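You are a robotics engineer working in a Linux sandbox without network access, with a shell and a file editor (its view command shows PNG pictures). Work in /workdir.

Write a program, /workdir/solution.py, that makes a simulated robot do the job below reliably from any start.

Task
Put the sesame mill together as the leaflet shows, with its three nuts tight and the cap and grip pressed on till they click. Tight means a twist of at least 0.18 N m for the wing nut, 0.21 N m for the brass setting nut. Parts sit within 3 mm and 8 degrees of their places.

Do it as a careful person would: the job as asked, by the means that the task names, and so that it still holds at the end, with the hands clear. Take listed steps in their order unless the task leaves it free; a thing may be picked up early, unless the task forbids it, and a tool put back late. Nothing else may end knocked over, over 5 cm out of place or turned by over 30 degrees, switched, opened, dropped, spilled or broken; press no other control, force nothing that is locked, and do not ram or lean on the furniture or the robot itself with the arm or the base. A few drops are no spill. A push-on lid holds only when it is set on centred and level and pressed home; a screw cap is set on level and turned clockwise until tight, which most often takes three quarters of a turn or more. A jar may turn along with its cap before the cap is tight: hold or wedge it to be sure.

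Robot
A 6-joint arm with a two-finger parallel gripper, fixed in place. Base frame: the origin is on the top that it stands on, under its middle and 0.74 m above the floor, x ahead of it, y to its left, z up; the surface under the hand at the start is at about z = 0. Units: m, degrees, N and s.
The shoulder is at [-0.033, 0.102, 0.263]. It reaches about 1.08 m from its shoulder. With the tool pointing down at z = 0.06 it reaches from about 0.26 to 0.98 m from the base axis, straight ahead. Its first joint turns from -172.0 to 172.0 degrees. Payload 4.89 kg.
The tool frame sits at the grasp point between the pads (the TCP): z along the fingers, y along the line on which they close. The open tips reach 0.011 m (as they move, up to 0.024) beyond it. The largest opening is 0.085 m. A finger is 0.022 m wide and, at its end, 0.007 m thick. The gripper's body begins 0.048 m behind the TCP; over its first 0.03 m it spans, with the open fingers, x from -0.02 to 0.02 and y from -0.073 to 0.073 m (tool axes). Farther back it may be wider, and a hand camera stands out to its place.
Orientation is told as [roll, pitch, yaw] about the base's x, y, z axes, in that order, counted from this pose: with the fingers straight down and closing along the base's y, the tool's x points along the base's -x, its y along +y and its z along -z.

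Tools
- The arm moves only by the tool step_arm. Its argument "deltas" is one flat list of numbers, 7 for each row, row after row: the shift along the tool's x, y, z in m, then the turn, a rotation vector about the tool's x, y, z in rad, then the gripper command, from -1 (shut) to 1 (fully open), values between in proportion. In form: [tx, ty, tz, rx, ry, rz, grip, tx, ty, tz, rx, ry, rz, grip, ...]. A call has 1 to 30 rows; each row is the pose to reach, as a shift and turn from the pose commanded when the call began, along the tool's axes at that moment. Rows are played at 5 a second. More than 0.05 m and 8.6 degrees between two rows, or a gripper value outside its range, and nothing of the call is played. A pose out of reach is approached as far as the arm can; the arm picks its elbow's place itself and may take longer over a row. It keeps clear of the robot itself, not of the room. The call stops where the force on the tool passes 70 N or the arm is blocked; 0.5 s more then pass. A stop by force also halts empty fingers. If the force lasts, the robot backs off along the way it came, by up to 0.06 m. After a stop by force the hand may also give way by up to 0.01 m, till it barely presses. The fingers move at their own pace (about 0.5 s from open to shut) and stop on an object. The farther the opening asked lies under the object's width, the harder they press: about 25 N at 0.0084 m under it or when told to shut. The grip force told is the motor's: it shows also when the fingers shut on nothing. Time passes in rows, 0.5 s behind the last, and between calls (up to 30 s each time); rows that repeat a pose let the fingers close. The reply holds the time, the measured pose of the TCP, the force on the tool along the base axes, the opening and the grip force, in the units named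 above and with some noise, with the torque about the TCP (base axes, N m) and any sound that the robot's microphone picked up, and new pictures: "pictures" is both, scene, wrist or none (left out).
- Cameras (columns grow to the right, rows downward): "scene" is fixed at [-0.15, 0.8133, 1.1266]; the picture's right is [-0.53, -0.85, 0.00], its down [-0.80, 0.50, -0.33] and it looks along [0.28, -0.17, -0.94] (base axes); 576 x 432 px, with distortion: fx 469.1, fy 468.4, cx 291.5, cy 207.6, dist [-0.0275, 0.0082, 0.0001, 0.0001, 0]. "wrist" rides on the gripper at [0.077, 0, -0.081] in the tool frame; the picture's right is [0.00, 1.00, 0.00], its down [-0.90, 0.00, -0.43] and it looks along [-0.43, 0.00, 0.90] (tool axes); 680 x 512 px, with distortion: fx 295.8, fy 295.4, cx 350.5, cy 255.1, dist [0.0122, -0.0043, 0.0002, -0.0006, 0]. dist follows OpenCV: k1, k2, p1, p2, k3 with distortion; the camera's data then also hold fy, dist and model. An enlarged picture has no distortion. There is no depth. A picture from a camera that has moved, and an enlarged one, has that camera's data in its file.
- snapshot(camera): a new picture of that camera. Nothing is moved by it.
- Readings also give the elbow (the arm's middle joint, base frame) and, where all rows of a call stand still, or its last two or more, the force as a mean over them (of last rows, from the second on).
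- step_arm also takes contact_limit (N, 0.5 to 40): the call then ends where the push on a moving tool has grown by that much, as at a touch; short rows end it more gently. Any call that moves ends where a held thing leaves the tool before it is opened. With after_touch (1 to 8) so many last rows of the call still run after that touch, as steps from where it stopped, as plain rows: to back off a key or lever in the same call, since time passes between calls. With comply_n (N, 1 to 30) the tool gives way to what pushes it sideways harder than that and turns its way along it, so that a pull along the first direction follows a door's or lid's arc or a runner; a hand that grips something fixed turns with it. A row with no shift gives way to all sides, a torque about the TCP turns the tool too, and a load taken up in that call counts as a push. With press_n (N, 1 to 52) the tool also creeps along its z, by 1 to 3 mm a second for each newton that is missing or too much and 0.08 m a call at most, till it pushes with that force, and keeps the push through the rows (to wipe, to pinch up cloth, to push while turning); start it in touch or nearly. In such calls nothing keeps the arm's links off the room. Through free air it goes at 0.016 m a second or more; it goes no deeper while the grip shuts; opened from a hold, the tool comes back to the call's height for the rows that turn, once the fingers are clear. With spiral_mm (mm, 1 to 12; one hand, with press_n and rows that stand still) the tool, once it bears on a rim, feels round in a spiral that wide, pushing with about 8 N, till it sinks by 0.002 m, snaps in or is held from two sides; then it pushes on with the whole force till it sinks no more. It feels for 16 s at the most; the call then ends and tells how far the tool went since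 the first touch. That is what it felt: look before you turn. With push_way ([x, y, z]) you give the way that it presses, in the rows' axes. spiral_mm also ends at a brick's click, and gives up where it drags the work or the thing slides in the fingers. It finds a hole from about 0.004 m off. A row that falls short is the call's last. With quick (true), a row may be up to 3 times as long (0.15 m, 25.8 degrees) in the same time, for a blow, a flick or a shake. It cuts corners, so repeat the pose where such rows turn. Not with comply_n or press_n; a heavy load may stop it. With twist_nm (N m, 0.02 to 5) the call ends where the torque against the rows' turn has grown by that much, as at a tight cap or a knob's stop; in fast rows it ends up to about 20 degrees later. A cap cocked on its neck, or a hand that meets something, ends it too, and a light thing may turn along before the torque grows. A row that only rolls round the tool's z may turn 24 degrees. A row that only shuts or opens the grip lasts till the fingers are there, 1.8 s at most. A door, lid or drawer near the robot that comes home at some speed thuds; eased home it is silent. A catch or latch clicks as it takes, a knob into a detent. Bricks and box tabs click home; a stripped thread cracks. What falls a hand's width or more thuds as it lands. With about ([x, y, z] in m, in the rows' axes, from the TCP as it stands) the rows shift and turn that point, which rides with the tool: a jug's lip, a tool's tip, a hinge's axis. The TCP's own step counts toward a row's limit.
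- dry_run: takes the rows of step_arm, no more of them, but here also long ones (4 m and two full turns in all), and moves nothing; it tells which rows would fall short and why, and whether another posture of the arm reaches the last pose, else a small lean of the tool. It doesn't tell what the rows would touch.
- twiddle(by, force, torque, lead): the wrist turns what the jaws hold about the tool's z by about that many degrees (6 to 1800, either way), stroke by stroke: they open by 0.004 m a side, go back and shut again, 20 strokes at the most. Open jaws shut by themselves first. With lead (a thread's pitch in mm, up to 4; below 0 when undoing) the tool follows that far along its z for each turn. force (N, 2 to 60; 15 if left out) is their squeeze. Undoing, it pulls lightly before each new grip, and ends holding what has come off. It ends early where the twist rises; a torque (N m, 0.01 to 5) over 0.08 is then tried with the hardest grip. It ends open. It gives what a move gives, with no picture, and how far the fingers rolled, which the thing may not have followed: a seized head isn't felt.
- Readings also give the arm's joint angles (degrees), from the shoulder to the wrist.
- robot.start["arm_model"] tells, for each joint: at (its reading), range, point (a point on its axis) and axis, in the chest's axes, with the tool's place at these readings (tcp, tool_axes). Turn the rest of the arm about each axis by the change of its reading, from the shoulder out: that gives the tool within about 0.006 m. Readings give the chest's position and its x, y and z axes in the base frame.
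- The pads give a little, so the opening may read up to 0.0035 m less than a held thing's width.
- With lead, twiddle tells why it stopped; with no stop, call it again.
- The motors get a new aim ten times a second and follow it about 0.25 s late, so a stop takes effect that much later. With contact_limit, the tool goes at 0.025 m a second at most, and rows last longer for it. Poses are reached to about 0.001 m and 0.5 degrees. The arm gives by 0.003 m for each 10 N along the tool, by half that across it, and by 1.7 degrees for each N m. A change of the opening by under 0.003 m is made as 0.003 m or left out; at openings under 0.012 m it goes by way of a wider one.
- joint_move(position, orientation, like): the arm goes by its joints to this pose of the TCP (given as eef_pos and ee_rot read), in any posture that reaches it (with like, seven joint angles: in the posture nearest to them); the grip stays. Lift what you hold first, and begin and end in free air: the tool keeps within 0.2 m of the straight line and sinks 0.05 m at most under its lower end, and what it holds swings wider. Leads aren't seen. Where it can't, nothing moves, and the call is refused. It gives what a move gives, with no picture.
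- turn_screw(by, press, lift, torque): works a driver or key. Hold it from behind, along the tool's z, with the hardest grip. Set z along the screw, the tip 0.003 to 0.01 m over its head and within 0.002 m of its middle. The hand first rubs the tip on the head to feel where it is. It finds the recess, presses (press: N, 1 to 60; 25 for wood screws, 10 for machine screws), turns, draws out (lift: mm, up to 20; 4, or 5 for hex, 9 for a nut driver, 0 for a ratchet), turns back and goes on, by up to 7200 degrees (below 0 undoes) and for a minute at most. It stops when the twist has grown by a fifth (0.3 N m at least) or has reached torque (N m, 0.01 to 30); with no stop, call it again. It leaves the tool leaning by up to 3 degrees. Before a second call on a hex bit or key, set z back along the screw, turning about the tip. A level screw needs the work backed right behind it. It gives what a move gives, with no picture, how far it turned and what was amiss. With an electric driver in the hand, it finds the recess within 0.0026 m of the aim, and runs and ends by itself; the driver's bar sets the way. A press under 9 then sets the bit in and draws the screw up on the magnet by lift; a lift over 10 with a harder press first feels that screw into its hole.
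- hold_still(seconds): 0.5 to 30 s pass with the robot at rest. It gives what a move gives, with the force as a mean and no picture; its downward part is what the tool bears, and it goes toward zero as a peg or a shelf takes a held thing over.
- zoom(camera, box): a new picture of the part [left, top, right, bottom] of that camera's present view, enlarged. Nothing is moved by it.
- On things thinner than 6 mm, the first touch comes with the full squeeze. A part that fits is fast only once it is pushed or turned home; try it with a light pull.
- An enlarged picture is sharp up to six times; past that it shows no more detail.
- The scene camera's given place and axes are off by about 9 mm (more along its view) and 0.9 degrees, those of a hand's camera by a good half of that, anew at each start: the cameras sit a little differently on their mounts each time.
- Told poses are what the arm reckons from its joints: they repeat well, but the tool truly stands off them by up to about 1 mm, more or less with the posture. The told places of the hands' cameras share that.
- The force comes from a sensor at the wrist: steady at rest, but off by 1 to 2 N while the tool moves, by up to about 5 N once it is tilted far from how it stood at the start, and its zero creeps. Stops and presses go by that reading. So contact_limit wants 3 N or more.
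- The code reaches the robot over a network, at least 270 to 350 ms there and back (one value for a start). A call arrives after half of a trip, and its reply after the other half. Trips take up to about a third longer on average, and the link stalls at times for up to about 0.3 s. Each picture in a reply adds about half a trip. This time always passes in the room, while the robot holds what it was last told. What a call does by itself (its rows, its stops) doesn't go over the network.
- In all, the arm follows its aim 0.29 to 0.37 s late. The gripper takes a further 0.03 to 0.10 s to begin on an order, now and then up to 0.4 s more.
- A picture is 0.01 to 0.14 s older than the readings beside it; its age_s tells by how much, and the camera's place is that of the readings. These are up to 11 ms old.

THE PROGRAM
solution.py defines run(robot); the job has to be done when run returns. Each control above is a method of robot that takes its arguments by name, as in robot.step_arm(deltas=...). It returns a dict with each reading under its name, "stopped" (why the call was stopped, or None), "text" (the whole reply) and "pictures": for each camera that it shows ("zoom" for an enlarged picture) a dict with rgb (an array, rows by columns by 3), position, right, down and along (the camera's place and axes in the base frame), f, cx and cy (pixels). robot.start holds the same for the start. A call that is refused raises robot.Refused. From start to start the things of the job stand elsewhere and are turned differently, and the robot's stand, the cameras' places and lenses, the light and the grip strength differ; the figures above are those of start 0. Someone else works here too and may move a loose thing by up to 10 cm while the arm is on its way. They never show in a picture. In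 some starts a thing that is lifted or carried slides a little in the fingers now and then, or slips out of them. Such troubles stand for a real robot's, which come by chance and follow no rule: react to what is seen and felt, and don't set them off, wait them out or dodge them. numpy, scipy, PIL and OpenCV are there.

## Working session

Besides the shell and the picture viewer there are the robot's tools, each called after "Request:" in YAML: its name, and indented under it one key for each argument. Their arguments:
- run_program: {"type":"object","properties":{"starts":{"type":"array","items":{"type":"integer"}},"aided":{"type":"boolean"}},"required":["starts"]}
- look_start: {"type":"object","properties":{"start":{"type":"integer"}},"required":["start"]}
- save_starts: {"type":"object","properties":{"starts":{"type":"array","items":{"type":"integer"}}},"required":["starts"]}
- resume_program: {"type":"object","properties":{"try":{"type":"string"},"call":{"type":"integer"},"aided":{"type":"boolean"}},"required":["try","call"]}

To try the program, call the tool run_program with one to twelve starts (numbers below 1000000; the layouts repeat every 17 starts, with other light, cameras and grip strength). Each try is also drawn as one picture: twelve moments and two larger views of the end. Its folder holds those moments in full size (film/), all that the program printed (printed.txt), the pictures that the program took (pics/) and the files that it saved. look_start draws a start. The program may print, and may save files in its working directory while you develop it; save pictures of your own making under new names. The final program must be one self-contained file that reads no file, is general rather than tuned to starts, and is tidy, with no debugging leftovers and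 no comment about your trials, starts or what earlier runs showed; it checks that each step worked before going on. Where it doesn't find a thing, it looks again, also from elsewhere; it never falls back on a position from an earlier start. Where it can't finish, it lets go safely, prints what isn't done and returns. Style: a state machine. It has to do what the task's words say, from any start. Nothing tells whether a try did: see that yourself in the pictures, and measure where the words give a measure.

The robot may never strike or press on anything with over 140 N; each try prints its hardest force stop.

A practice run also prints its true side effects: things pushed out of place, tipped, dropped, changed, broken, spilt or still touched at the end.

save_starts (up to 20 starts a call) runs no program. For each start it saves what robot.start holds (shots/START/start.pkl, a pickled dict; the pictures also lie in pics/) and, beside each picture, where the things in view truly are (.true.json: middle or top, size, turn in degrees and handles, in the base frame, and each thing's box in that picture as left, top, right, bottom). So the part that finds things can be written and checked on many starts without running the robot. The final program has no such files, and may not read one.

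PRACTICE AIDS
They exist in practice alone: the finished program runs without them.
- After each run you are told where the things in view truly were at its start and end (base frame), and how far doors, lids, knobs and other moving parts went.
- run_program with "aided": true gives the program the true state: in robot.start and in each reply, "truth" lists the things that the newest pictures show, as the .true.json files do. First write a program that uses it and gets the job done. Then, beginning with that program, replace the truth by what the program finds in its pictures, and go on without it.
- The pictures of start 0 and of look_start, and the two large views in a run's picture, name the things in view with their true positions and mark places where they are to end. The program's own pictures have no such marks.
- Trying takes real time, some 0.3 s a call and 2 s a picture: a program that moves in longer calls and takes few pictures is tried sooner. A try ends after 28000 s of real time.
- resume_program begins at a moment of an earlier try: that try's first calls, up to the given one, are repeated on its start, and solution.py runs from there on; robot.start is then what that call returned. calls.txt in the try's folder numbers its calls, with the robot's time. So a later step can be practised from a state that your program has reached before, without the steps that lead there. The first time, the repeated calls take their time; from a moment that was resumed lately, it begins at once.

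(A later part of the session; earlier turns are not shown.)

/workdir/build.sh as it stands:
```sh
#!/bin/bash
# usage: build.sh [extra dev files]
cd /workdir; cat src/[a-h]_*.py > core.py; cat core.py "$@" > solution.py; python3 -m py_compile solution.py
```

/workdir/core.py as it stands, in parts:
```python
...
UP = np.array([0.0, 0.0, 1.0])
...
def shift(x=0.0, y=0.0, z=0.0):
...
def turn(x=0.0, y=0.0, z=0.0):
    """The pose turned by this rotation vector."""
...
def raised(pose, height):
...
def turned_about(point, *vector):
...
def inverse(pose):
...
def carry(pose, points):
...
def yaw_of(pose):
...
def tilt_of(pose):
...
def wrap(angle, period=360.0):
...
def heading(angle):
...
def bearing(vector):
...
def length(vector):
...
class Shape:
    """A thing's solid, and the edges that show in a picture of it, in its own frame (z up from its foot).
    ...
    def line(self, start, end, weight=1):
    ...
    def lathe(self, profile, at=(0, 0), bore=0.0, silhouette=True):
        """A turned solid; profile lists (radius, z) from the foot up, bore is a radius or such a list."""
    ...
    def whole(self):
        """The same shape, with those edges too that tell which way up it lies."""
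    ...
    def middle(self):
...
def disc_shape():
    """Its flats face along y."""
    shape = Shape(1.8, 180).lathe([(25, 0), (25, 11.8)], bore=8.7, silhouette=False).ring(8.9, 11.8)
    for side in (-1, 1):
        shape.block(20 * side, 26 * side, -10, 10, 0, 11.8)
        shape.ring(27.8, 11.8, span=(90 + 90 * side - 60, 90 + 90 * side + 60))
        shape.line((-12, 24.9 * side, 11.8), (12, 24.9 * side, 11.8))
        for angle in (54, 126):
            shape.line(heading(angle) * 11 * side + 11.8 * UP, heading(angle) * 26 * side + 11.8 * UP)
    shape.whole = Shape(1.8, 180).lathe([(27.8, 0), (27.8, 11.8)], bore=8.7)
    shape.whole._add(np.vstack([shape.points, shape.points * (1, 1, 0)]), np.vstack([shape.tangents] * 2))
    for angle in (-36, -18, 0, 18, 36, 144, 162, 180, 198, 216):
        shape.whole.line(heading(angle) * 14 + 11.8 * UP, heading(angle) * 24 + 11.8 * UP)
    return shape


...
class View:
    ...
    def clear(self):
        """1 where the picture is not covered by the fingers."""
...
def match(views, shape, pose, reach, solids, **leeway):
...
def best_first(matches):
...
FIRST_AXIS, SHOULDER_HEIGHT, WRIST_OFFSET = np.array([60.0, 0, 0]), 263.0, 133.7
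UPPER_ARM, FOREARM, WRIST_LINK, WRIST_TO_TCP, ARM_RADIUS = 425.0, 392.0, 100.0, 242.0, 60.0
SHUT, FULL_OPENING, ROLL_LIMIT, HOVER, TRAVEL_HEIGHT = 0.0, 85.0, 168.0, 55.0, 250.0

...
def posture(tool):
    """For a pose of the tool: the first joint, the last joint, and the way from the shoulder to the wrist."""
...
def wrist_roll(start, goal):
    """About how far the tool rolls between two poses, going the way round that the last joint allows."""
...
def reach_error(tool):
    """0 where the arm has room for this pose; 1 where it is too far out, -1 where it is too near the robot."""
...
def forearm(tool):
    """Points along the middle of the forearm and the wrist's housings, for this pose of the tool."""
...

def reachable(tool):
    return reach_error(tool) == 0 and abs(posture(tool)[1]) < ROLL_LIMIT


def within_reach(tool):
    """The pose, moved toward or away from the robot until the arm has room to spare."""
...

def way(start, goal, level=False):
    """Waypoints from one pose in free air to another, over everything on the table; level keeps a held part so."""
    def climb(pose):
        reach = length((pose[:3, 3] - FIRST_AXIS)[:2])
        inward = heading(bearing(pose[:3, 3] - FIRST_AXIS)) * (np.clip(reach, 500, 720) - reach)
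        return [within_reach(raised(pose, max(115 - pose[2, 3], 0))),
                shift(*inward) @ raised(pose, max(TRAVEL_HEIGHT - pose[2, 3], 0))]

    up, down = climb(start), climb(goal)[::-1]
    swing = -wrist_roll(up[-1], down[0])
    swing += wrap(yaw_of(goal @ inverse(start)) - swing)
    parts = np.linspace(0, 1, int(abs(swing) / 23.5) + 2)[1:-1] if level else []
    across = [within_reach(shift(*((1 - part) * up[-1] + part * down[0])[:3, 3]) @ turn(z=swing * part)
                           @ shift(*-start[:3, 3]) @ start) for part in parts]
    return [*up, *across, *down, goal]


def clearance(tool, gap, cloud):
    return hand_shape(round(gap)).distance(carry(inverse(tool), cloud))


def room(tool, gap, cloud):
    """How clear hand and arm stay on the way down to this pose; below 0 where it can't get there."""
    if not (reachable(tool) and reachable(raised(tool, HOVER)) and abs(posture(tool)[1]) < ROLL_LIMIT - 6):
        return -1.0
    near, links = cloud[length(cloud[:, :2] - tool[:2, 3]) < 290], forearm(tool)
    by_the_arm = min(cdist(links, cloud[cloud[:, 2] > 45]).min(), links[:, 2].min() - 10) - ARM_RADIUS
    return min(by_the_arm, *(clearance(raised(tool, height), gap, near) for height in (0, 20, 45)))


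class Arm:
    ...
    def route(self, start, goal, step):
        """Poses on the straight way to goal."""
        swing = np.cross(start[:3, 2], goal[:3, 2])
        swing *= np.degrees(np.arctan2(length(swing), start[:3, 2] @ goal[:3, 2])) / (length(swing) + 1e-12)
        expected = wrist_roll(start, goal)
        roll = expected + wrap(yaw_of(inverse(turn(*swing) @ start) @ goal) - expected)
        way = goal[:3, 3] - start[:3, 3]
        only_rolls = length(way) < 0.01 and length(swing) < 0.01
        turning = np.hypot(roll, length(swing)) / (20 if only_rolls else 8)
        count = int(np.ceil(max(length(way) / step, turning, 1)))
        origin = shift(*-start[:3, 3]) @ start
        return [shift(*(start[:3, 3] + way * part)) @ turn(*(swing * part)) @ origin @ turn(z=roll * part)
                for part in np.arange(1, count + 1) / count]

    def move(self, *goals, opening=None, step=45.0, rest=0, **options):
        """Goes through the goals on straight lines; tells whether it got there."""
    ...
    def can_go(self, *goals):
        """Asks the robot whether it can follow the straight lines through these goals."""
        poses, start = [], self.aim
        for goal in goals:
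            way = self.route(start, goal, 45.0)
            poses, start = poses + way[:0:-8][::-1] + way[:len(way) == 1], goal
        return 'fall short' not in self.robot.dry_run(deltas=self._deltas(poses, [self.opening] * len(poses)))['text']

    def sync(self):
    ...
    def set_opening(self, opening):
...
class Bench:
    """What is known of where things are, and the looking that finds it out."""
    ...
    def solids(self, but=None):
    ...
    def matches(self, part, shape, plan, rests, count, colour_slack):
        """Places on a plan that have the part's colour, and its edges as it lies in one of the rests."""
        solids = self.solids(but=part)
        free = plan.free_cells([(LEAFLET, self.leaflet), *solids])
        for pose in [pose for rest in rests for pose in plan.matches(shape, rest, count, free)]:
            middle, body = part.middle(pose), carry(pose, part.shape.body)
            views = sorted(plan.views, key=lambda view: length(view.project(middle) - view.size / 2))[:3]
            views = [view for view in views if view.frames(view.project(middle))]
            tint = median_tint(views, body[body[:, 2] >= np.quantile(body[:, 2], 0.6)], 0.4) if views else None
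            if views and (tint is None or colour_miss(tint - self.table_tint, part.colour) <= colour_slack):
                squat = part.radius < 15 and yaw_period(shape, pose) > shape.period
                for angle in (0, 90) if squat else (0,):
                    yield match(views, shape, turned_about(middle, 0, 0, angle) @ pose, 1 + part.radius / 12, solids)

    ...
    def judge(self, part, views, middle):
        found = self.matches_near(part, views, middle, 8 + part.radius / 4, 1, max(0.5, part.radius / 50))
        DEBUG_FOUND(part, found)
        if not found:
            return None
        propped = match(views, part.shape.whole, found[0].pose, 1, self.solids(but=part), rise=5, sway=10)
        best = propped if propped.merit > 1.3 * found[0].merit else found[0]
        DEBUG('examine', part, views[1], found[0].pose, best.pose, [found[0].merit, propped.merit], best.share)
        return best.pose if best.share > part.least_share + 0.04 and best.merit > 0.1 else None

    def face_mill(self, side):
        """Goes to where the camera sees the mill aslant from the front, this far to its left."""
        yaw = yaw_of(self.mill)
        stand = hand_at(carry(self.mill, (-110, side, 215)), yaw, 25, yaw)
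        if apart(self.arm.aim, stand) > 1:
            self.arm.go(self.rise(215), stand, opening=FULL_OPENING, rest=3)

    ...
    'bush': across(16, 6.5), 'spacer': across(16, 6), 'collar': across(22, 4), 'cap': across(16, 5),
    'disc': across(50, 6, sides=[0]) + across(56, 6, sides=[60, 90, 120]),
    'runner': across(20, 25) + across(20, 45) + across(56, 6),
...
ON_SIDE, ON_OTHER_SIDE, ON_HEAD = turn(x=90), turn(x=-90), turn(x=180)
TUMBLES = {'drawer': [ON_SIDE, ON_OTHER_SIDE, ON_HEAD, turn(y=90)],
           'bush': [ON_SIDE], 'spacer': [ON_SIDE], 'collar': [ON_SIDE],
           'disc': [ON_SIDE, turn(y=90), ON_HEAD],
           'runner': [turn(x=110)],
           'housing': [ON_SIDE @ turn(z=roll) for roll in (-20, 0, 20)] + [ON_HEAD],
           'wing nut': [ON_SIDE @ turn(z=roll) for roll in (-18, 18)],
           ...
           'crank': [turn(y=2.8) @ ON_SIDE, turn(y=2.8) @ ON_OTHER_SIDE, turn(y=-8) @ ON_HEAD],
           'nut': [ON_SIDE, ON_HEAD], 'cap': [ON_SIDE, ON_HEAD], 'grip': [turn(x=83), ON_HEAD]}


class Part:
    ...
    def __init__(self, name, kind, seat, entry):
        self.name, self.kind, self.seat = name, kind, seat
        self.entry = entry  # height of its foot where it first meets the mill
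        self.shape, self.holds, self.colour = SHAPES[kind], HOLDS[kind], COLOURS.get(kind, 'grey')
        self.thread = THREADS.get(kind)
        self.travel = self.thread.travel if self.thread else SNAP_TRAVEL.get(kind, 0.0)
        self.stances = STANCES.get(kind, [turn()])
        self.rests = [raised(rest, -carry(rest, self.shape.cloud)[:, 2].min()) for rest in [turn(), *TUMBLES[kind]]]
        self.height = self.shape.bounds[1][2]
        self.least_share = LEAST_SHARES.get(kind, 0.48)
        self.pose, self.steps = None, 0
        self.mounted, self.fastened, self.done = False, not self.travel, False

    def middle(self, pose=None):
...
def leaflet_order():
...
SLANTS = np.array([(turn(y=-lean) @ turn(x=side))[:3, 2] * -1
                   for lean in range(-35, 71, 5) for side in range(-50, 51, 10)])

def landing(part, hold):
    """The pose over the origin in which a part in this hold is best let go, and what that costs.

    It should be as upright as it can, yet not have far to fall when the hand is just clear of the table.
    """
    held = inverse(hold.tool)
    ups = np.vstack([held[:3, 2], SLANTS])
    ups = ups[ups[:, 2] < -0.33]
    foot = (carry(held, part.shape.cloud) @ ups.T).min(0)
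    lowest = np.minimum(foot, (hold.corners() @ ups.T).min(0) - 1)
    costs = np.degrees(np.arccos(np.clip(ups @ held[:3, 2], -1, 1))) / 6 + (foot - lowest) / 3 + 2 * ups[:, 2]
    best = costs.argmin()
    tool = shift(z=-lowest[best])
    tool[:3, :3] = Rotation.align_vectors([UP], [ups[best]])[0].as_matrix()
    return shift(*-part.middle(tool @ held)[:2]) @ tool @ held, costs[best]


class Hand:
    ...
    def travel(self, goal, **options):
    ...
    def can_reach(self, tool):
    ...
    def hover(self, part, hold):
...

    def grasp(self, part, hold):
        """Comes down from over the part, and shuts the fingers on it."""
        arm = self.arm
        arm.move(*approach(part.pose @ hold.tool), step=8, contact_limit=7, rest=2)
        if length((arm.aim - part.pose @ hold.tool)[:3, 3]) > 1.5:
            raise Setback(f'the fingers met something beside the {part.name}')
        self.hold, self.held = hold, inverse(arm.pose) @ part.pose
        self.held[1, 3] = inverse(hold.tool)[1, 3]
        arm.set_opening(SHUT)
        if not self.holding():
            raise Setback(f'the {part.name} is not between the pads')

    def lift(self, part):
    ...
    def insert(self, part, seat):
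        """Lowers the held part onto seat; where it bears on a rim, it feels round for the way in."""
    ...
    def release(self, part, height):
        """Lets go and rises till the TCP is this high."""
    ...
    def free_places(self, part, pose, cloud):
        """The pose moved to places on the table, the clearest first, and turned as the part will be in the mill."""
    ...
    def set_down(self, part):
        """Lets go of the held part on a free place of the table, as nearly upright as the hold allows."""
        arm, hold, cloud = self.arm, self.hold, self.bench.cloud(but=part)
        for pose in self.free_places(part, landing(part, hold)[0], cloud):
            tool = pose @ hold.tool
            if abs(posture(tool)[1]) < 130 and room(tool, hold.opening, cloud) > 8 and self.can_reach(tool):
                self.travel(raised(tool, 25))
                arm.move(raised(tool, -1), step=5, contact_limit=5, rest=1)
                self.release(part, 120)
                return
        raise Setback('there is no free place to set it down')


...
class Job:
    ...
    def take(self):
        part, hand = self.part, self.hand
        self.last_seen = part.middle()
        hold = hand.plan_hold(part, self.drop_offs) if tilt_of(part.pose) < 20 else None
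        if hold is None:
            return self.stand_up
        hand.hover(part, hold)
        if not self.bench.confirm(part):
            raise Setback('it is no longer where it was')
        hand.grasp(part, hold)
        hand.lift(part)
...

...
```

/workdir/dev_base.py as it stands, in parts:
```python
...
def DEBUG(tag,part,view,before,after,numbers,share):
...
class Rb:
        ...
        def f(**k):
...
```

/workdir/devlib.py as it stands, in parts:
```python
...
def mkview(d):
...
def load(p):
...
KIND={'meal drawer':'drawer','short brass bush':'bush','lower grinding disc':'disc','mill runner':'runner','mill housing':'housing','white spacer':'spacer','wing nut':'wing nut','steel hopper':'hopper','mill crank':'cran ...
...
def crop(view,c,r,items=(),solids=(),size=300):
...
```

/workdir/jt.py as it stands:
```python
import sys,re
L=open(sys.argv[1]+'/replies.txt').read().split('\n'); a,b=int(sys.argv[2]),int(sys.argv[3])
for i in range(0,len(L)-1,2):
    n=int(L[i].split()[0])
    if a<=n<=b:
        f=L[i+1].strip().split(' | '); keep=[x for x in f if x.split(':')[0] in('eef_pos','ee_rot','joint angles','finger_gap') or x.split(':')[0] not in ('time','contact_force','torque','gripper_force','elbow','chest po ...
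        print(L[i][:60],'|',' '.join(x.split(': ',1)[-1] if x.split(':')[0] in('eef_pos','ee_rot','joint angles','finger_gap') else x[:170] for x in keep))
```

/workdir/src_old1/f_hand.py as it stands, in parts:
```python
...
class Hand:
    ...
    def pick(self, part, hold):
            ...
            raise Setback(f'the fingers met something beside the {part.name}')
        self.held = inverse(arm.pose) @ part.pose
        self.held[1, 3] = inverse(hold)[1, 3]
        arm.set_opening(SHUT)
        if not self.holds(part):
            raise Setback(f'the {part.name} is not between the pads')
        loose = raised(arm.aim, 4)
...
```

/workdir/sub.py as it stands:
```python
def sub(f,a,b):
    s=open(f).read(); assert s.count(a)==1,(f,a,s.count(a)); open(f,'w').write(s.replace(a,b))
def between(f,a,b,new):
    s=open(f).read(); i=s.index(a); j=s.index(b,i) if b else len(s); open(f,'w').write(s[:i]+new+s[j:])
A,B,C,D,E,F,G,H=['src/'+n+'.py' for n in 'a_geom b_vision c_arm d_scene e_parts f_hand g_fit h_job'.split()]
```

View /workdir/tmp/a.png

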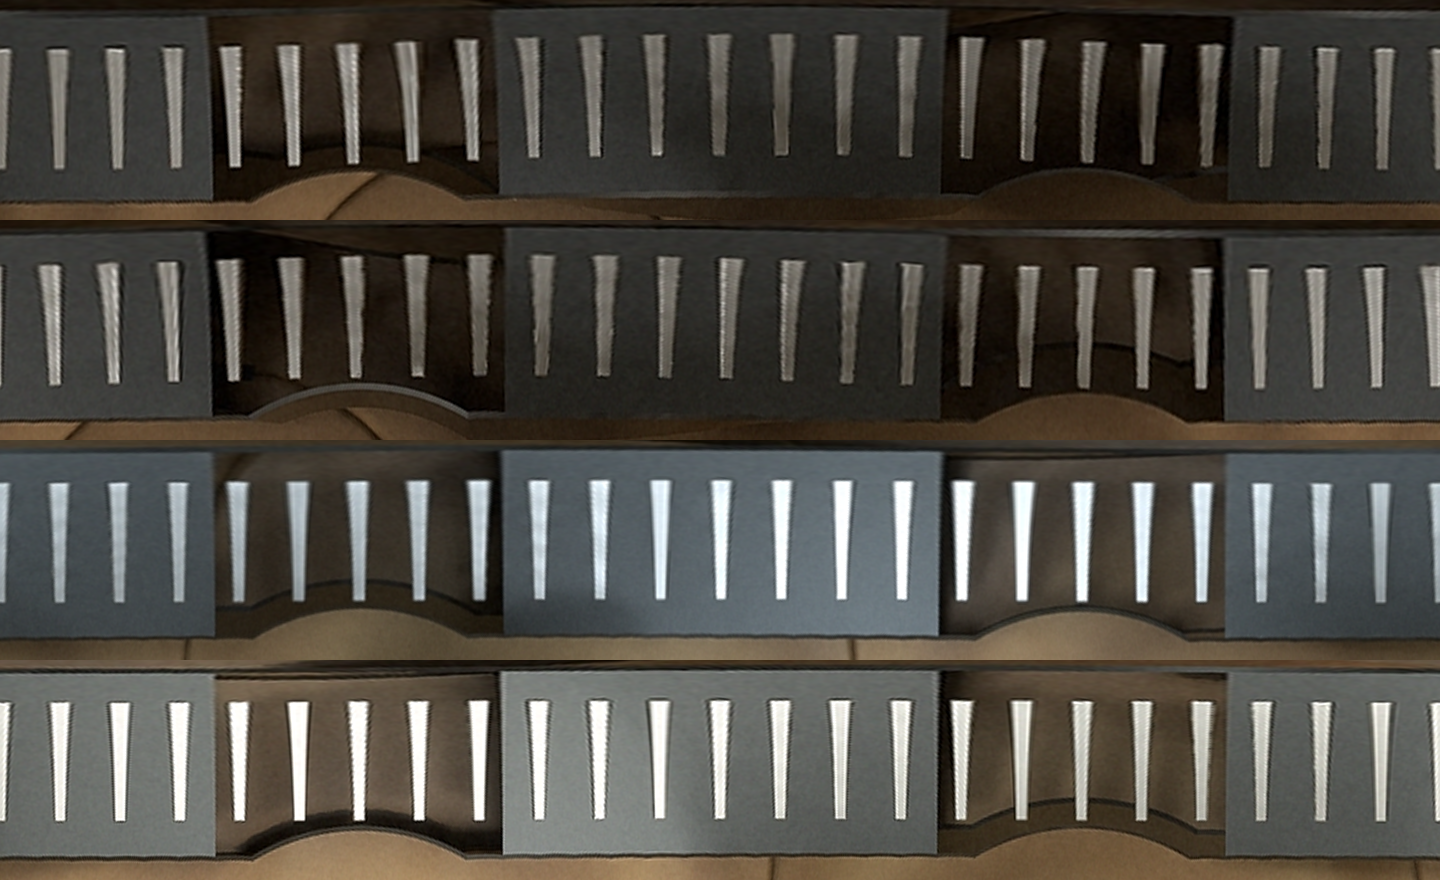

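```bash
cd /workdir && cp -r src src_027 && python3 - <<'E'
from sub import *
sub(A,'''    for angle in (-36, -18, 0, 18, 36, 144, 162, 180, 198, 216):
        shape.whole.line(heading(angle) * 14 + 11.8 * UP, heading(angle) * 24 + 11.8 * UP)
''','''    for angle, half, edge in product(range(-45, 46, 15), (0, 180), (-0.65, 0.65)):
        shape.whole.line(*carry(turn(z=angle + half), [(13, edge, 12.2), (23, edge, 12.2)]))
''')
sub(A,'"""Its flats face along y."""','"""Its flats face along y; only its top is ribbed."""')
sub(C,'''def reachable(tool):
    return reach_error(tool) == 0 and abs(posture(tool)[1]) < ROLL_LIMIT
''','''def wrist_is_free(tool):
    """Whether the last joint is within its range, and the hand is not folded against the forearm."""
    first, roll, _ = posture(tool)
    return abs(roll) < ROLL_LIMIT and abs(tool[:3, 2] @ heading(first + 90)) < np.sin(np.radians(FOLD_LIMIT))


def reachable(tool):
    return reach_error(tool) == 0 and wrist_is_free(tool)
''')
sub(C,"SHUT, FULL_OPENING, ROLL_LIMIT, HOVER, TRAVEL_HEIGHT = 0.0, 85.0, 168.0, 55.0, 250.0","SHUT, FULL_OPENING, ROLL_LIMIT, FOLD_LIMIT, HOVER, TRAVEL_HEIGHT = 0.0, 85.0, 168.0, 48.0, 55.0, 250.0")
between(C,"def way(start, goal, level=False):","def clearance(",'''def swing_between(one, other):
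    """The rotation vector that takes one direction into the other."""
    swing = np.cross(one, other)
    return swing * np.degrees(np.arctan2(length(swing), one @ other)) / (length(swing) + 1e-12)


def way(start, goal, level=False):
    """Waypoints from one pose in free air to another, over everything on the table; level keeps a held part so."""
    def climb(pose):
        reach = length((pose[:3, 3] - FIRST_AXIS)[:2])
        inward = heading(bearing(pose[:3, 3] - FIRST_AXIS)) * (np.clip(reach, 500, 720) - reach)
        top, lean = shift(*inward) @ raised(pose, max(TRAVEL_HEIGHT - pose[2, 3], 0)), swing_between(pose[:3, 2], -UP)
        straight = [turned_about(top[:3, 3], *lean) @ top] if length(lean) > 35 and not level else []
        return [within_reach(raised(pose, max(115 - pose[2, 3], 0))), top, *straight]

    up, down = climb(start), climb(goal)[::-1]
    swing = -wrist_roll(up[-1], down[0])
    swing += wrap(yaw_of(goal @ inverse(start)) - swing)
    parts = np.linspace(0, 1, int(abs(swing) / 23.5) + 2)[1:-1] if level else []
    across = [within_reach(shift(*((1 - part) * up[-1] + part * down[0])[:3, 3]) @ turn(z=swing * part)
                           @ shift(*-start[:3, 3]) @ start) for part in parts]
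    return [*up, *across, *down, goal]


''')
sub(C,'''        swing = np.cross(start[:3, 2], goal[:3, 2])
        swing *= np.degrees(np.arctan2(length(swing), start[:3, 2] @ goal[:3, 2])) / (length(swing) + 1e-12)
        expected = wrist_roll(start, goal)
''','''        swing, expected = swing_between(start[:3, 2], goal[:3, 2]), wrist_roll(start, goal)
''')
sub(C,"links[:, 2].min() - 10) - ARM_RADIUS","links[:, 2].min() - 45) - ARM_RADIUS")
sub(C,'''            way = self.route(start, goal, 45.0)
            poses, start''','''            way = self.route(start, goal, 45.0)
            if not all(map(wrist_is_free, way)):
                return False
            poses, start''')
sub(F,'''def landing(part, hold):
    """The pose over the origin in which a part in this hold is best let go, and what that costs.

    It should be as upright as it can, yet not have far to fall when the hand is just clear of the table.
    """
    held = inverse(hold.tool)
    ups = np.vstack([held[:3, 2], SLANTS])
    ups = ups[ups[:, 2] < -0.33]
''','''def landing(part, hold, most_lean=71):
    """The pose over the origin in which a part in this hold is best let go, and what that costs.

    It should be as upright as it can, yet not have far to fall when the hand is just clear of the table.
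    """
    held = inverse(hold.tool)
    ups = np.vstack([held[:3, 2], SLANTS])
    ups = ups[ups[:, 2] < -np.cos(np.radians(most_lean))]
''')
sub(F,'''        for pose in self.free_places(part, landing(part, hold)[0], cloud):
            tool = pose @ hold.tool
            if abs(posture(tool)[1]) < 130 and room(tool, hold.opening, cloud) > 8 and self.can_reach(tool):
                self.travel(raised(tool, 25))
                arm.move(raised(tool, -1), step=5, contact_limit=5, rest=1)
                self.release(part, 120)
                return
''','''        for most_lean in (71, 56, 41, 21):
            for pose in self.free_places(part, landing(part, hold, most_lean)[0], cloud):
                tool = pose @ hold.tool
                if abs(posture(tool)[1]) < 150 and room(tool, hold.opening, cloud) > 8 and self.can_reach(tool):
                    self.travel(raised(tool, HOVER))
                    arm.move(raised(tool, -1), step=5, contact_limit=5, rest=1)
                    self.release(part, 120)
                    return
''')
sub(F,'''    def grasp(self, part, hold):
        """Comes down from over the part, and shuts the fingers on it."""''','''    def grasp(self, part, hold, slack=0.0):
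        """Comes down from over the part and shuts the fingers on it; slack is how unsure its width is there."""''')
sub(F,'''        self.hold, self.held = hold, inverse(arm.pose) @ part.pose
        self.held[1, 3] = inverse(hold.tool)[1, 3]
        arm.set_opening(SHUT)
''','''        self.held = inverse(arm.pose) @ part.pose
        self.held[1, 3] = inverse(hold.tool)[1, 3]
        arm.set_opening(SHUT)
        self.hold = hold._replace(width=np.clip(arm.gap, hold.width - slack, hold.width + slack))
''')
sub(H,'''        hand.hover(part, hold)
        hand.grasp(part, hold)
        hand.lift(part)
        hand.set_down(part)''','''        hand.hover(part, hold)
        hand.grasp(part, hold, slack=hold.width / 8)
        hand.lift(part)
        hand.set_down(part)''')
E
./build.sh dev_base.py; cat t21.py; cat t18.py | head -40
```

```text
"""offline: which hold would stand each tumbled rest up, on a free table"""
from devlib import *
import sys,time
j=job_at('025_start0',sorted(int(f.split('/')[-1][:-4]) for f in __import__('glob').glob('runs/025_start0/st/*.pkl'))[3]); b=j.bench
for p in b.parts: p.pose=None
def one(a):
    i,r=a; p=b.parts[i]; out=[]; t0=time.time()
    for yaw in (0,70,200):
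        p.pose=b.mill@upright(-120,-220,0,yaw)@p.rests[r]; h=j.hand.plan_shift(p)
        if h is None: out.append('NONE'); continue
        t=p.pose@h.tool; pose,c=landing(p,h); t2=pose@h.tool
        ang=lambda t:(np.degrees(np.arctan2(t[2,0],-t[2,2])),np.degrees(np.arcsin(t[2,1])))
        out.append('w%.0f c%.1f pick%.0f,%.0f put%.0f,%.0f tilt%.0f fall%.0f'%(h.width,h.cost,*ang(t),*ang(t2),tilt_of(pose),carry(pose,p.shape.cloud)[:,2].min()))
    p.pose=None
    return '%s t%.0f: '%(p.kind,tilt_of(p.rests[r]))+' | '.join(dict.fromkeys(out))+' %.0fs'%((time.time()-t0)/3)
from multiprocessing import Pool
for r in Pool(2).imap(one,[(i,r) for i,p in enumerate(b.parts) if not p.name.startswith('second') and (len(sys.argv)<2 or p.kind in sys.argv[1:]) for r in range(1,len(p.rests))]): print(r)
from devlib import *
import glob,sys,time
from mont import montage
OUT=[]
core.DEBUG_FOUND=lambda part,found: OUT.append(found)
core.DEBUG=lambda tag,part,view,a,b,n,share: OUT.append(n)
fs=sorted(glob.glob('runs/026_*/drop*.pkl'),key=lambda f:f.split('_')[-1])
fmt=lambda m,p,c:'t%.0f:%.2f/%.2f@%.0f'%(tilt_of(m.pose),m.merit,m.share,length(p.middle(m.pose)-c))
def one(f):
    d=pickle.load(open(f,'rb')); t=d['truth']; c=np.multiply(t['centre'],1000)
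    if c[2]<0 or (len(sys.argv)>1 and d['kind'] not in sys.argv[1:]): return
    b=Bench(None,leaflet_order()); b.mill,b.table_tint,b.leaflet=d['mill'],d['tint'],d['leaflet']
    for p,q in zip(b.parts,d['poses']): p.pose=q
    p=next(p for p in b.parts if p.name==d['name']); t0=time.time()
    far=b.matches_near(p,[mkview(v) for v in d['far']],d['mid'],170,4,1.0); t1=time.time()
    rank=[i for i,m in enumerate(far) if length((p.middle(m.pose)-c)[:2])<8+p.radius/4]
    wrong=[m for m in far if length((p.middle(m.pose)-c)[:2])>p.radius]
    OUT.clear(); pose=b.judge(p,[mkview(v) for v in d['close']],c+(2,-2,0))
    return '%s %d | far r%s %s w %s | close %s %s prop %s %.0f+%.0fs'%(p.kind,t['tilt'],rank[:1],fmt(far[rank[0]],p,c) if rank else '-',fmt(wrong[0],p,c) if wrong else '-','NONE' if pose is None else 't%.0f@%.0f'%(tilt_of(pose),length(p.middle(pose)-c)),' '.join(fmt(m,p,c) for m in OUT[0][:2]),'%.2f'%OUT[1][1] if len(OUT)>1 else '',t1-t0,time.time()-t1)
from multiprocessing import Pool
cv2.setNumThreads(1)
for r in Pool(2).imap(one,fs):
    if r: print(r)
```

```bash
cd /workdir && cat > t22.py <<'E'
"""offline: judge() on the close pictures of runs"""
from devlib import *
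import glob,sys
OUT=[]
core.DEBUG_FOUND=lambda part,found: OUT.append(found)
core.DEBUG=lambda tag,part,view,a,b,n,share: OUT.append(n)
def one(f):
    d=pickle.load(open(f,'rb'))
    if d['args'][1]!=1: return
    b=Bench(None,leaflet_order()); b.mill,b.table_tint,b.leaflet=d['mill'],d['tint'],d['leaflet']
    for p,q in zip(b.parts,d['poses']): p.pose=q
    p=next(p for p in b.parts if p.name==d['name'])
    if len(sys.argv)>2 and p.kind not in sys.argv[2:]: return
    ts=[t for t in d['truth'] if KIND.get(t['name'])==p.kind and length(np.multiply(t['centre'],1000)[:2]-d['middle'][:2])<30]
    c=np.multiply(ts[0]['centre'],1000) if ts else d['middle']
    fmt=lambda m:'t%.0f:%.2f/%.2f@%.0f'%(tilt_of(m.pose),m.merit,m.share,length(p.middle(m.pose)-c))
    OUT.clear(); pose=b.judge(p,[mkview(v) for v in d['views']],d['middle'])
    tt=ts[0]['tilt'] if ts else None
    ok=(pose is None)==(tt is None) and (pose is None or abs(tilt_of(pose)-tt)<20 or p.kind in('bush','spacer','collar') and abs(tilt_of(pose)+tt-180)<20) 
    return '%s %s %s true t%s | %s | %s prop %s'%('ok ' if ok else 'BAD',f[5:-4].replace('start','').replace('/near',' '),p.kind,tt,'NONE' if pose is None else 't%.0f@%.0f'%(tilt_of(pose),length(p.middle(pose)-c)),' '.join(map(fmt,OUT[0][:3])),'%.2f'%OUT[1][1] if len(OUT)>1 else '')
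from multiprocessing import Pool
cv2.setNumThreads(1)
for r in Pool(2).imap(one,sorted(glob.glob(sys.argv[1]+'/near*.pkl'))):
    if r: print(r,flush=True)
E
export OMP_NUM_THREADS=1; time python3 t22.py 'runs/027_start[2346]' disc > tmp/o.txt; awk 'NR%2==0' tmp/o.txt | head -24; grep -c BAD tmp/o.txt;  grep BAD tmp/o.txt | head
```

```text
ok  027_2 174 disc true t180 | t180@0 | t180:0.51/0.86@0 t0:0.13/0.43@0 t90:0.02/0.31@20 prop 0.50
ok  027_2 252 disc true tNone | NONE | t90:0.08/0.33@4 t90:0.07/0.33@5 t0:0.00/0.11@20 prop 0.09
ok  027_2 318 disc true t0 | t0@0 | t0:0.66/0.93@0 t180:0.52/0.88@1 t90:0.05/0.31@19 prop 0.64
ok  027_3 120 disc true t90 | t90@3 | t90:0.24/0.64@3 t90:0.18/0.60@2 prop 0.27
ok  027_3 171 disc true t90 | t90@2 | t90:0.21/0.60@2 t90:0.18/0.54@3 prop 0.24
ok  027_3 208 disc true t90 | t90@2 | t90:0.23/0.64@2 t90:0.20/0.58@3 prop 0.24
ok  027_3 250 disc true tNone | NONE | t90:0.07/0.34@4 t90:0.06/0.29@6 t0:0.03/0.19@75 prop 0.09
ok  027_4 143 disc true t90 | t90@1 | t90:0.35/0.69@1 t90:0.17/0.53@1 prop 0.33
ok  027_4 218 disc true tNone | NONE |  prop 
ok  027_4 232 disc true tNone | NONE | t90:0.02/0.21@5 t0:0.00/0.14@22 t0:0.00/0.08@33 prop 0.04
ok  027_4 272 disc true t90 | t91@0 | t90:0.21/0.61@3 t90:0.16/0.50@2 prop 0.30
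BAD 027_4 315 disc true t90 | NONE | t90:0.12/0.37@2 t90:0.06/0.28@3 prop 0.18
ok  027_4 347 disc true tNone | NONE | t90:0.05/0.34@66 t90:0.05/0.34@67 prop 0.06
BAD 027_4 368 disc true t90 | NONE | t90:0.11/0.36@2 t90:0.05/0.28@3 prop 0.19
ok  027_4 400 disc true tNone | NONE | t0:0.01/0.18@22 prop 0.01
BAD 027_4 421 disc true t90 | NONE | t90:0.06/0.29@3 t90:0.05/0.31@2 prop 0.08
ok  027_4 452 disc true tNone | NONE |  prop 
BAD 027_4 498 disc true t90 | NONE | t90:0.10/0.34@2 t90:0.06/0.29@3 prop 0.19
ok  027_4 529 disc true tNone | NONE | t90:0.04/0.26@10 t90:0.04/0.28@2 t0:0.01/0.15@20 prop 0.04
ok  027_4 568 disc true tNone | NONE | t90:0.04/0.27@11 prop 0.09
ok  027_4 582 disc true tNone | NONE | t90:0.04/0.28@67 t90:0.03/0.23@27 prop 0.04
ok  027_4 624 disc true tNone | NONE | t0:0.00/0.10@24 t180:0.00/0.11@22 prop 0.00
BAD 027_4 645 disc true t90 | NONE | t90:0.12/0.38@2 t90:0.05/0.27@3 prop 0.20
ok  027_4 677 disc true tNone | NONE | t90:0.04/0.27@8 prop 0.08
11
BAD 027_2 220 disc true tNone | t99@6 | t90:0.04/0.31@3 t0:0.00/0.10@31 t0:0.00/0.12@27 prop 0.12
BAD 027_4 315 disc true t90 | NONE | t90:0.12/0.37@2 t90:0.06/0.28@3 prop 0.18
BAD 027_4 368 disc true t90 | NONE | t90:0.11/0.36@2 t90:0.05/0.28@3 prop 0.19
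BAD 027_4 421 disc true t90 | NONE | t90:0.06/0.29@3 t90:0.05/0.31@2 prop 0.08
BAD 027_4 466 disc true t90 | NONE | t90:0.11/0.35@2 t90:0.06/0.29@3 prop 0.19
BAD 027_4 498 disc true t90 | NONE | t90:0.10/0.34@2 t90:0.06/0.29@3 prop 0.19
BAD 027_4 543 disc true t90 | NONE | t90:0.10/0.35@2 t90:0.06/0.30@3 prop 0.18
BAD 027_4 600 disc true t90 | NONE | t90:0.11/0.37@2 t90:0.05/0.28@3 prop 0.18
BAD 027_4 645 disc true t90 | NONE | t90:0.12/0.38@2 t90:0.05/0.27@3 prop 0.20
BAD 027_6 213 disc true t0 | t179@2 | t180:0.39/0.76@1 t0:0.36/0.62@1 t90:0.05/0.49@19 prop 0.52
real	1m40.409s
user	3m15.629s
sys	0m1.206s
```

```bash
cd /workdir && python3 - <<'E'
from sub import *
between(D,"        propped = match(views","    def face_mill",'''        solids = self.solids(but=part)
        propped = best_first(match(views, part.shape.whole, guess.pose, 1, solids, rise=5, sway=10)
                             for guess in found[:2])[0]
        best = propped if propped.merit > 1.3 * found[0].merit else found[0]
        DEBUG('examine', part, views[1], found[0].pose, best.pose, [found[0].merit, propped.merit], best.share)
        return best.pose if best.share > part.least_share + 0.04 and best.merit > 0.1 else None

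''')
sub(E,"'disc': [ON_SIDE, turn(y=90), ON_HEAD],","'disc': [ON_SIDE @ turn(z=roll) for roll in (0, 45, 90, 135)] + [ON_HEAD],")
sub(E,"across(56, 6, sides=[60, 90, 120])","across(56, 6, sides=range(30, 151, 30))")
E
./build.sh dev_base.py; export OMP_NUM_THREADS=1; time python3 t22.py 'runs/027_start[2346]' > tmp/o.txt; wc -l tmp/o.txt; grep BAD tmp/o.txt | head -30
```

```text
117 tmp/o.txt
BAD 027_2 1028 drawer true t35 | NONE | t0:0.07/0.32@31 t180:0.03/0.26@35 t90:0.02/0.24@23 prop 0.08
BAD 027_2 1076 drawer true t35 | NONE | t0:0.05/0.28@31 t180:0.04/0.27@33 t90:0.03/0.28@23 prop 0.05
BAD 027_2 1141 drawer true t35 | NONE | t0:0.05/0.28@31 t90:0.04/0.29@23 t90:0.03/0.27@23 prop 0.06
BAD 027_2 220 disc true tNone | t99@6 | t90:0.04/0.31@3 t0:0.00/0.10@31 t0:0.00/0.12@27 prop 0.12
BAD 027_3 292 cap true t139 | t22@2 | t90:0.13/0.67@1 t0:0.10/0.52@3 t180:0.10/0.52@2 prop 0.22
BAD 027_4 315 disc true t90 | NONE | t90:0.06/0.31@3 t90:0.06/0.28@3 t90:0.05/0.31@2 prop 0.09
BAD 027_4 368 disc true t90 | NONE | t90:0.06/0.32@3 t90:0.05/0.28@3 t90:0.05/0.31@2 prop 0.09
BAD 027_4 421 disc true t90 | NONE | t90:0.06/0.29@3 t90:0.06/0.31@3 t90:0.06/0.33@2 prop 0.09
BAD 027_4 466 disc true t90 | NONE | t90:0.06/0.29@3 t90:0.05/0.31@3 t90:0.05/0.29@2 prop 0.09
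BAD 027_4 498 disc true t90 | NONE | t90:0.06/0.32@3 t90:0.06/0.29@3 t90:0.05/0.32@2 prop 0.09
BAD 027_4 543 disc true t90 | NONE | t90:0.06/0.32@3 t90:0.06/0.30@3 t90:0.05/0.32@2 prop 0.09
BAD 027_4 600 disc true t90 | NONE | t90:0.05/0.28@3 t90:0.05/0.29@3 t90:0.05/0.30@2 prop 0.08
BAD 027_4 645 disc true t90 | NONE | t90:0.13/0.42@2 t90:0.06/0.33@3 t90:0.05/0.27@3 prop 0.20
BAD 027_6 494 bush true tNone | t0@2 | t0:0.21/0.64@1 t90:0.08/0.58@2 t90:0.08/0.58@3 prop 0.37
real	4m51.581s
user	9m32.036s
sys	0m3.662s
```

```bash
cd /workdir && cat > tmp/q.py <<'E'
import sys,glob,pickle; sys.path.insert(0,'/workdir')
from devlib import *
rows=[]
for f in ['runs/027_start4/near315.pkl','runs/027_start2/near1028.pkl','runs/027_start3/near292.pkl','runs/027_start6/near494.pkl']:
    d=load(f); p=next(p for p in leaflet_order() if p.name==d['name'])
    rows.append(np.hstack([crop(v,d['middle'],p.radius+15,size=260) for v in d['views']]))
    print([ (t['centre'],t['tilt']) for t in d['truth'] if KIND.get(t['name'])==p.kind],d['middle'])
cv2.imwrite('tmp/a.png',np.vstack([np.hstack(rows[:2]),np.hstack(rows[2:])]))
E
python3 tmp/q.py
```

```text
[([0.166, 0.322, 0.028], 90)] [166.77 322.02  24.99]
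[([0.328, 0.419, 0.048], 35)] [313.99 418.14  60.  ]
[([0.155, 0.343, 0.009], 139)] [151.82 347.27   8.01]
[] [224.38 770.44   6.49]
```

View /workdir/tmp/a.png

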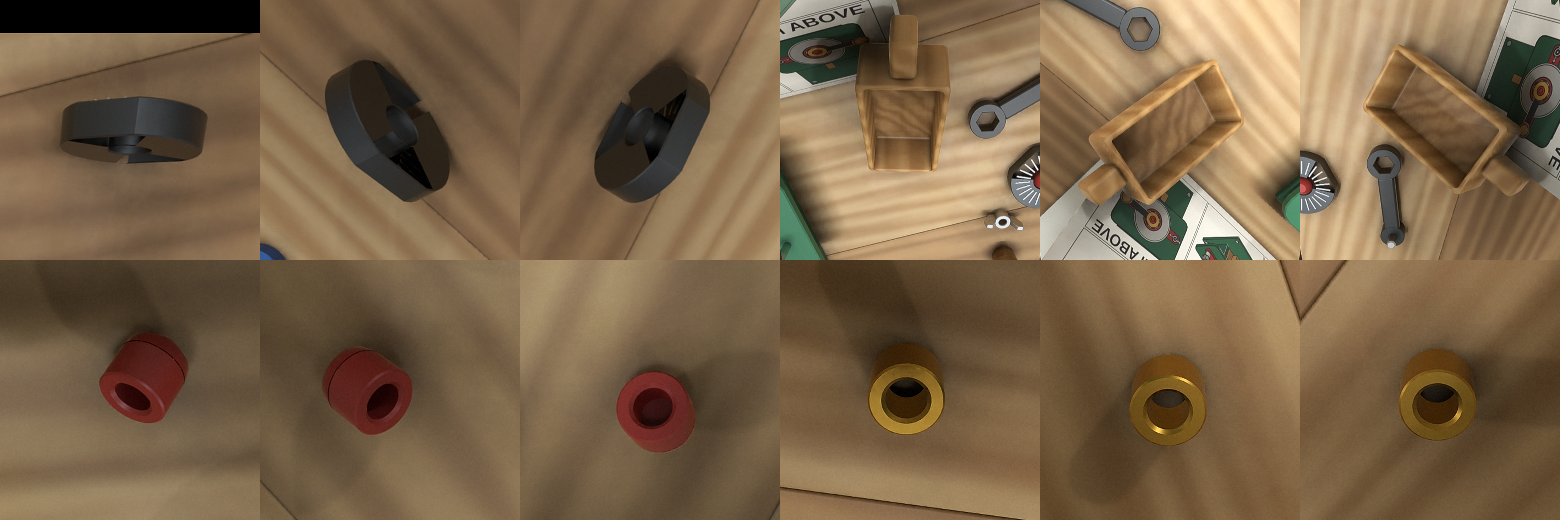

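```bash
cd /workdir && python3 - <<'E'
from sub import *
sub(E,"        self.rests = [raised(rest, -carry(rest, self.shape.cloud)[:, 2].min()) for rest in [turn(), *TUMBLES[kind]]]\n",
"""        surface = np.vstack([self.shape.cloud, self.shape.points])
        self.rests = [raised(rest, -carry(rest, surface)[:, 2].min()) for rest in [turn(), *TUMBLES[kind]]]
""")
sub(E,"'nut': [ON_SIDE, ON_HEAD], 'cap': [ON_SIDE, ON_HEAD], 'grip': [turn(x=83), ON_HEAD]}","""'nut': [ON_SIDE, ON_HEAD],
           'cap': [ON_SIDE, turn(x=139), ON_HEAD],
           'grip': [turn(x=83), ON_HEAD]}""")
sub(A,'''    for angle, half, edge in product(range(-45''','''    for x, y in product((-12.3, 12.3), (-25, 25)):
        shape.whole.line((x, y, 1), (x, y, 11))
    for angle, half, edge in product(range(-45''')
sub(A,"shape.whole = Shape(1.8, 180).lathe([(27.8, 0), (27.8, 11.8)], bore=8.7)","shape.whole = Shape(1.8, 180).lathe([(26.5, 0), (26.5, 11.8)], bore=8.7, silhouette=False)")
E
./build.sh dev_base.py; export OMP_NUM_THREADS=1; time python3 t22.py 'runs/027_start[2346]' disc cap > tmp/o.txt; wc -l tmp/o.txt; grep "BAD\|true t90\|t139" tmp/o.txt | awk 'NR%2||/BAD/' | head -30
```

```text
76 tmp/o.txt
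ok  027_2 128 disc true t90 | t90@0 | t90:0.33/0.68@0 t90:0.24/0.64@3 t90:0.22/0.58@3 prop 0.34
ok  027_2 783 cap true t0 | t0@1 | t0:0.28/0.68@1 t180:0.20/0.58@1 t139:0.16/0.55@2 prop 0.29
ok  027_2 820 cap true t0 | t0@1 | t0:0.31/0.72@1 t180:0.19/0.54@1 t139:0.15/0.51@2 prop 0.31
ok  027_2 858 cap true t0 | t0@0 | t0:0.26/0.66@0 t180:0.20/0.59@0 t139:0.16/0.53@3 prop 0.32
ok  027_2 896 cap true t0 | t1@1 | t0:0.23/0.60@0 t180:0.20/0.58@0 t139:0.16/0.55@3 prop 0.33
ok  027_2 934 cap true t0 | t0@0 | t0:0.26/0.65@0 t180:0.20/0.59@0 t139:0.17/0.57@3 prop 0.30
ok  027_3 171 disc true t90 | t90@1 | t90:0.27/0.61@1 t90:0.20/0.61@1 t90:0.20/0.57@1 prop 0.29
ok  027_3 208 disc true t90 | t90@1 | t90:0.30/0.64@1 t90:0.24/0.63@1 t90:0.21/0.62@1 prop 0.31
ok  027_3 270 disc true t90 | t90@1 | t90:0.28/0.60@1 t90:0.24/0.60@1 t90:0.22/0.60@1 prop 0.30
ok  027_3 316 cap true t90 | t90@1 | t90:0.33/0.91@1 t180:0.08/0.55@1 t0:0.08/0.52@1 prop 0.34
ok  027_4 272 disc true t90 | t90@0 | t90:0.30/0.67@0 t90:0.19/0.60@3 t90:0.17/0.54@0 prop 0.29
BAD 027_4 315 disc true t90 | NONE | t90:0.11/0.39@1 t90:0.08/0.37@1 t90:0.04/0.25@3 prop 0.13
BAD 027_4 368 disc true t90 | NONE | t90:0.11/0.36@1 t90:0.08/0.39@1 t90:0.03/0.24@3 prop 0.15
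BAD 027_4 421 disc true t90 | NONE | t90:0.08/0.36@1 t90:0.06/0.33@1 t90:0.03/0.24@3 prop 0.09
BAD 027_4 466 disc true t90 | NONE | t90:0.11/0.37@1 t90:0.08/0.37@1 t90:0.04/0.26@3 prop 0.14
BAD 027_4 498 disc true t90 | NONE | t90:0.10/0.36@1 t90:0.06/0.34@0 prop 0.14
BAD 027_4 543 disc true t90 | NONE | t90:0.11/0.38@1 t90:0.08/0.38@1 prop 0.14
BAD 027_4 600 disc true t90 | NONE | t90:0.11/0.38@1 t90:0.06/0.33@0 t90:0.03/0.25@3 prop 0.15
BAD 027_4 645 disc true t90 | NONE | t90:0.12/0.41@1 t90:0.06/0.35@0 t90:0.03/0.25@3 prop 0.13
ok  027_6 188 disc true t90 | t90@1 | t90:0.25/0.68@1 t90:0.23/0.68@0 t90:0.19/0.65@4 prop 0.30
ok  027_6 294 disc true t90 | t90@1 | t90:0.23/0.62@1 t90:0.15/0.57@1 t90:0.14/0.55@1 prop 0.25
ok  027_6 356 disc true t90 | t90@1 | t90:0.29/0.70@1 t90:0.27/0.69@2 t90:0.25/0.63@1 prop 0.35
ok  027_6 392 cap true t90 | t89@2 | t90:0.19/0.75@1 t180:0.11/0.65@1 t90:0.11/0.65@2 prop 0.33
ok  027_6 439 cap true t0 | t0@2 | t0:0.18/0.66@1 t180:0.12/0.68@1 t139:0.09/0.65@1 prop 0.31
real	3m16.654s
user	6m23.905s
sys	0m1.047s
```

```bash
cd /workdir && awk '/CASE axle cap/,/RESULT axle cap/' runs/027_start2/log.txt | grep "SHIFT\|examine\|SETBACK\|RESULT\|stopped\|confirm" | cut -c1-170 | tail -8;  awk '/CASE hopper/,/RESULT hopper/' runs/027_start13/log.txt | grep "SHIFT\|examine\|SETBACK\|RESULT\|stopped\|confirm" | cut -c1-170 | tail -8; awk '/CASE drawer/,/RESULT drawer/' runs/027_start2/log.txt | grep "SHIFT\|examine\|SETBACK\|RESULT\|stopped\|confirm" | cut -c1-170 | head -5
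```

```text
882   SETBACK the fingers met something beside the axle cap
896   examine axle cap [0.23 0.33] 0.76 | est [223.8 329.3   9. ] true [224 329   8] t0 y-101.0 z[0.0, 0.016]
900   confirm axle cap [-0.11 -0.    0.  ] 0.82 | est [223.7 329.3   9. ] true [224 329   8] t0 y-101.0 z[0.0, 0.016]
901   SETBACK the fingers met something beside the axle cap
915   examine axle cap [0.3  0.31] 0.72 | est [223.8 329.    8. ] true [224 329   8] t0 y-101.0 z[0.0, 0.016]
919   confirm axle cap [0.13 0.29 0.  ] 0.76 | est [223.9 329.3   8. ] true [224 329   8] t0 y-101.0 z[0.0, 0.016]
920   SETBACK the fingers met something beside the axle cap
920 RESULT axle cap from t0 steps None
120   SETBACK the fingers have no room round it
134   examine hopper [0.42 0.45] 0.61 | est [302.2 795.3  16. ] true [302 795  16] t0 y-75.0 z[0.0, 0.032]
136   SETBACK the fingers have no room round it
150   examine hopper [0.44 0.47] 0.64 | est [302.3 795.5  16. ] true [302 795  16] t0 y-75.0 z[0.0, 0.032]
152   SETBACK the fingers have no room round it
166   examine hopper [0.44 0.48] 0.64 | est [302.2 795.4  16. ] true [302 795  16] t0 y-75.0 z[0.0, 0.032]
168   SETBACK the fingers have no room round it
168 RESULT hopper from t0 steps None
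1005   SHIFT drawer from t0 w52 c1.6 pick-30,-0 put70,0 tilt100 fall17
1028   examine drawer [0.07 0.08] 0.32 | est [328.3 417.   17. ] true [328 419  48] t35 y72.0 z[0.0, 0.097]
1035   examine drawer [0.05 0.06] 0.27 | est [312.1 515.7  17. ] true [328 419  48] t35 y72.0 z[0.0, 0.097]
1042   examine drawer [0.04 0.06] 0.31 | est [326.3 606.2  14.6] true [328 419  48] t35 y72.0 z[0.0, 0.097]
1062   SETBACK the arm was stopped on its way: out of reach
```

```bash
cd /workdir && python3 jt.py runs/027_start2 898 902 | sed 's/joints allow.*of: \[[^]]*\]//' | cut -c1-300; grep -A1 "^901 " runs/027_start2/replies.txt | cut -c1-300; python3 jt.py runs/027_start2 1060 1062 | cut -c1-400; awk '/CASE hopper/,/RESULT hopper/' runs/027_start13/log.txt | cut -c1-170 | sed -n 1,22p; python3 - <<'E'
import pickle,cv2,numpy as np,glob
a=cv2.imread(glob.glob('runs/027_start2/d900*.jpg')[0]); b=cv2.imread(glob.glob('runs/027_start13/d134*.jpg')[0]); c=cv2.imread('runs/027_start13/film/03_'+[f for f in __import__('os').listdir('runs/027_start13/film') if f.startswith('03_')][0][3:])
cv2.imwrite('tmp/a.png',np.hstack([cv2.resize(x,(520,390)) for x in (a,b,c)]))
E
```

```text
898 joint_move {'position': [0.22406536708866848, 0.32906745 | [0.224, 0.3286, 0.1101] [-0.1, -0.2, -77.9] 0.0853 [42.2, 5.0, 0.0, 143.3, 148.2, 90.1, 120.0]
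899 step_arm {'deltas': 30} | [0.2242, 0.3288, 0.0817] [0.4, 0.0, 45.1] 0.0267 [41.8, 10.7, 0.0, 144.8, 155.5, 89.6, -3.3] 
900 zoom {'camera': 'wrist', 'box': [290, 209, 411, 300]} | 5.62 times; it has an f, cx and cy of its own
901 step_arm {'deltas': 11, 'contact_limit': 7} | [0.2245, 0.3291, 0.0354] [0.4, 0.0, 45.1] 0.0267 [41.8, 21.2, 0.0, 145.8, 166.9, 89.6, -3.3]  stopped in row 10: the force on the tool changed by as much as was asked; the commanded pose now lies on the row's line, as far along as the tool got
902 hold_still {'seconds': 0.5} | [0.2245, 0.3291, 0.0354] [0.4, 0.0, 45.1] 0.0267 [41.8, 21.2, 0.0, 145.8, 166.9, 89.6, -3.3]
901 step_arm {'deltas': 11, 'contact_limit': 7}
   time: 1430.6 | eef_pos: [0.2245, 0.3291, 0.0354] | ee_rot: [0.4, 0.0, 45.1] | contact_force: [-0.3, -0.3, 2.0] | torque: [0.04, 0.0, -0.01] | finger_gap: 0.0267 | gripper_force: 0.1 | joint angles: [41.8, 21.2, 0.0, 145.8, 166.9, 89.6, -3.3] | elbow: [0.1701, 0.1079, 0.6588] | joints allow a turn
1060 zoom {'camera': 'wrist', 'box': [167, 38, 536, 316]} | 1.85 times; it has an f, cx and cy of its own
1061 step_arm {'deltas': 18} | [-0.0438, 0.4759, 0.3045] [-0.3, 0.0, 85.0] 0.0853 [86.5, 0.4, 0.0, 110.8, 111.2, 90.3, 1.5] joints allow a turn about the tool's z of: [170.0, -170.0]
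1062 step_arm {'deltas': 18} | [-0.1185, 0.397, 0.3084] [-0.1, 0.1, -173.5] 0.0853 [96.4, -7.4, 0.0, 117.4, 110.2, 90.1, -90.1] out of reach, approached as far as the arm can: row 15 (row 15: the arm would meet the robot's body; short by 0.021 m and 0.0 degrees) joints allow a turn about the tool's z of: [260.0, -80.0]
56 CASE hopper
56 STATE stand_up hopper t=105
57   SETBACK the fingers have no room round it
57 STATE recover hopper t=105
61 STATE find hopper t=128
65   found hopper 0.67/0.81[303. 795.  16.]t0 0.20/0.58[239. 644.  24.]t0 0.18/0.46[270. 645.  24.]t0
71   found hopper 0.45/0.65[302. 795.  16.]t0 0.02/0.20[283. 799.  16.]t180 0.02/0.23[319. 806.  30.]t58
71   examine hopper [0.45 0.5 ] 0.65 | est [302.2 795.5  16. ] true [302 795  16] t0 y-75.0 z[0.0, 0.032]
71 STATE stand_up hopper t=158
72   SETBACK the fingers have no room round it
72 STATE recover hopper t=158
76 STATE find hopper t=167
80   found hopper 0.70/0.85[303. 795.  16.]t0 0.16/0.44[240. 644.  24.]t0 0.15/0.40[269. 645.  24.]t0
86   found hopper 0.44/0.64[302. 796.  16.]t0 0.02/0.23[316. 810.  30.]t58 0.02/0.17[283. 799.  16.]t180
86   examine hopper [0.44 0.5 ] 0.64 | est [302.1 795.6  16. ] true [302 795  16] t0 y-75.0 z[0.0, 0.032]
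86 STATE take hopper t=198
87 STATE stand_up hopper t=198
88   SETBACK the fingers have no room round it
88 STATE recover hopper t=198
92 STATE find hopper t=209
96   found hopper 0.68/0.82[302. 795.  16.]t0 0.23/0.57[240. 645.  24.]t0 0.18/0.47[268. 645.  24.]t0
102   found hopper 0.44/0.63[302. 795.  16.]t0 0.02/0.26[319. 806.  30.]t58 0.02/0.18[283. 799.  16.]t180
```

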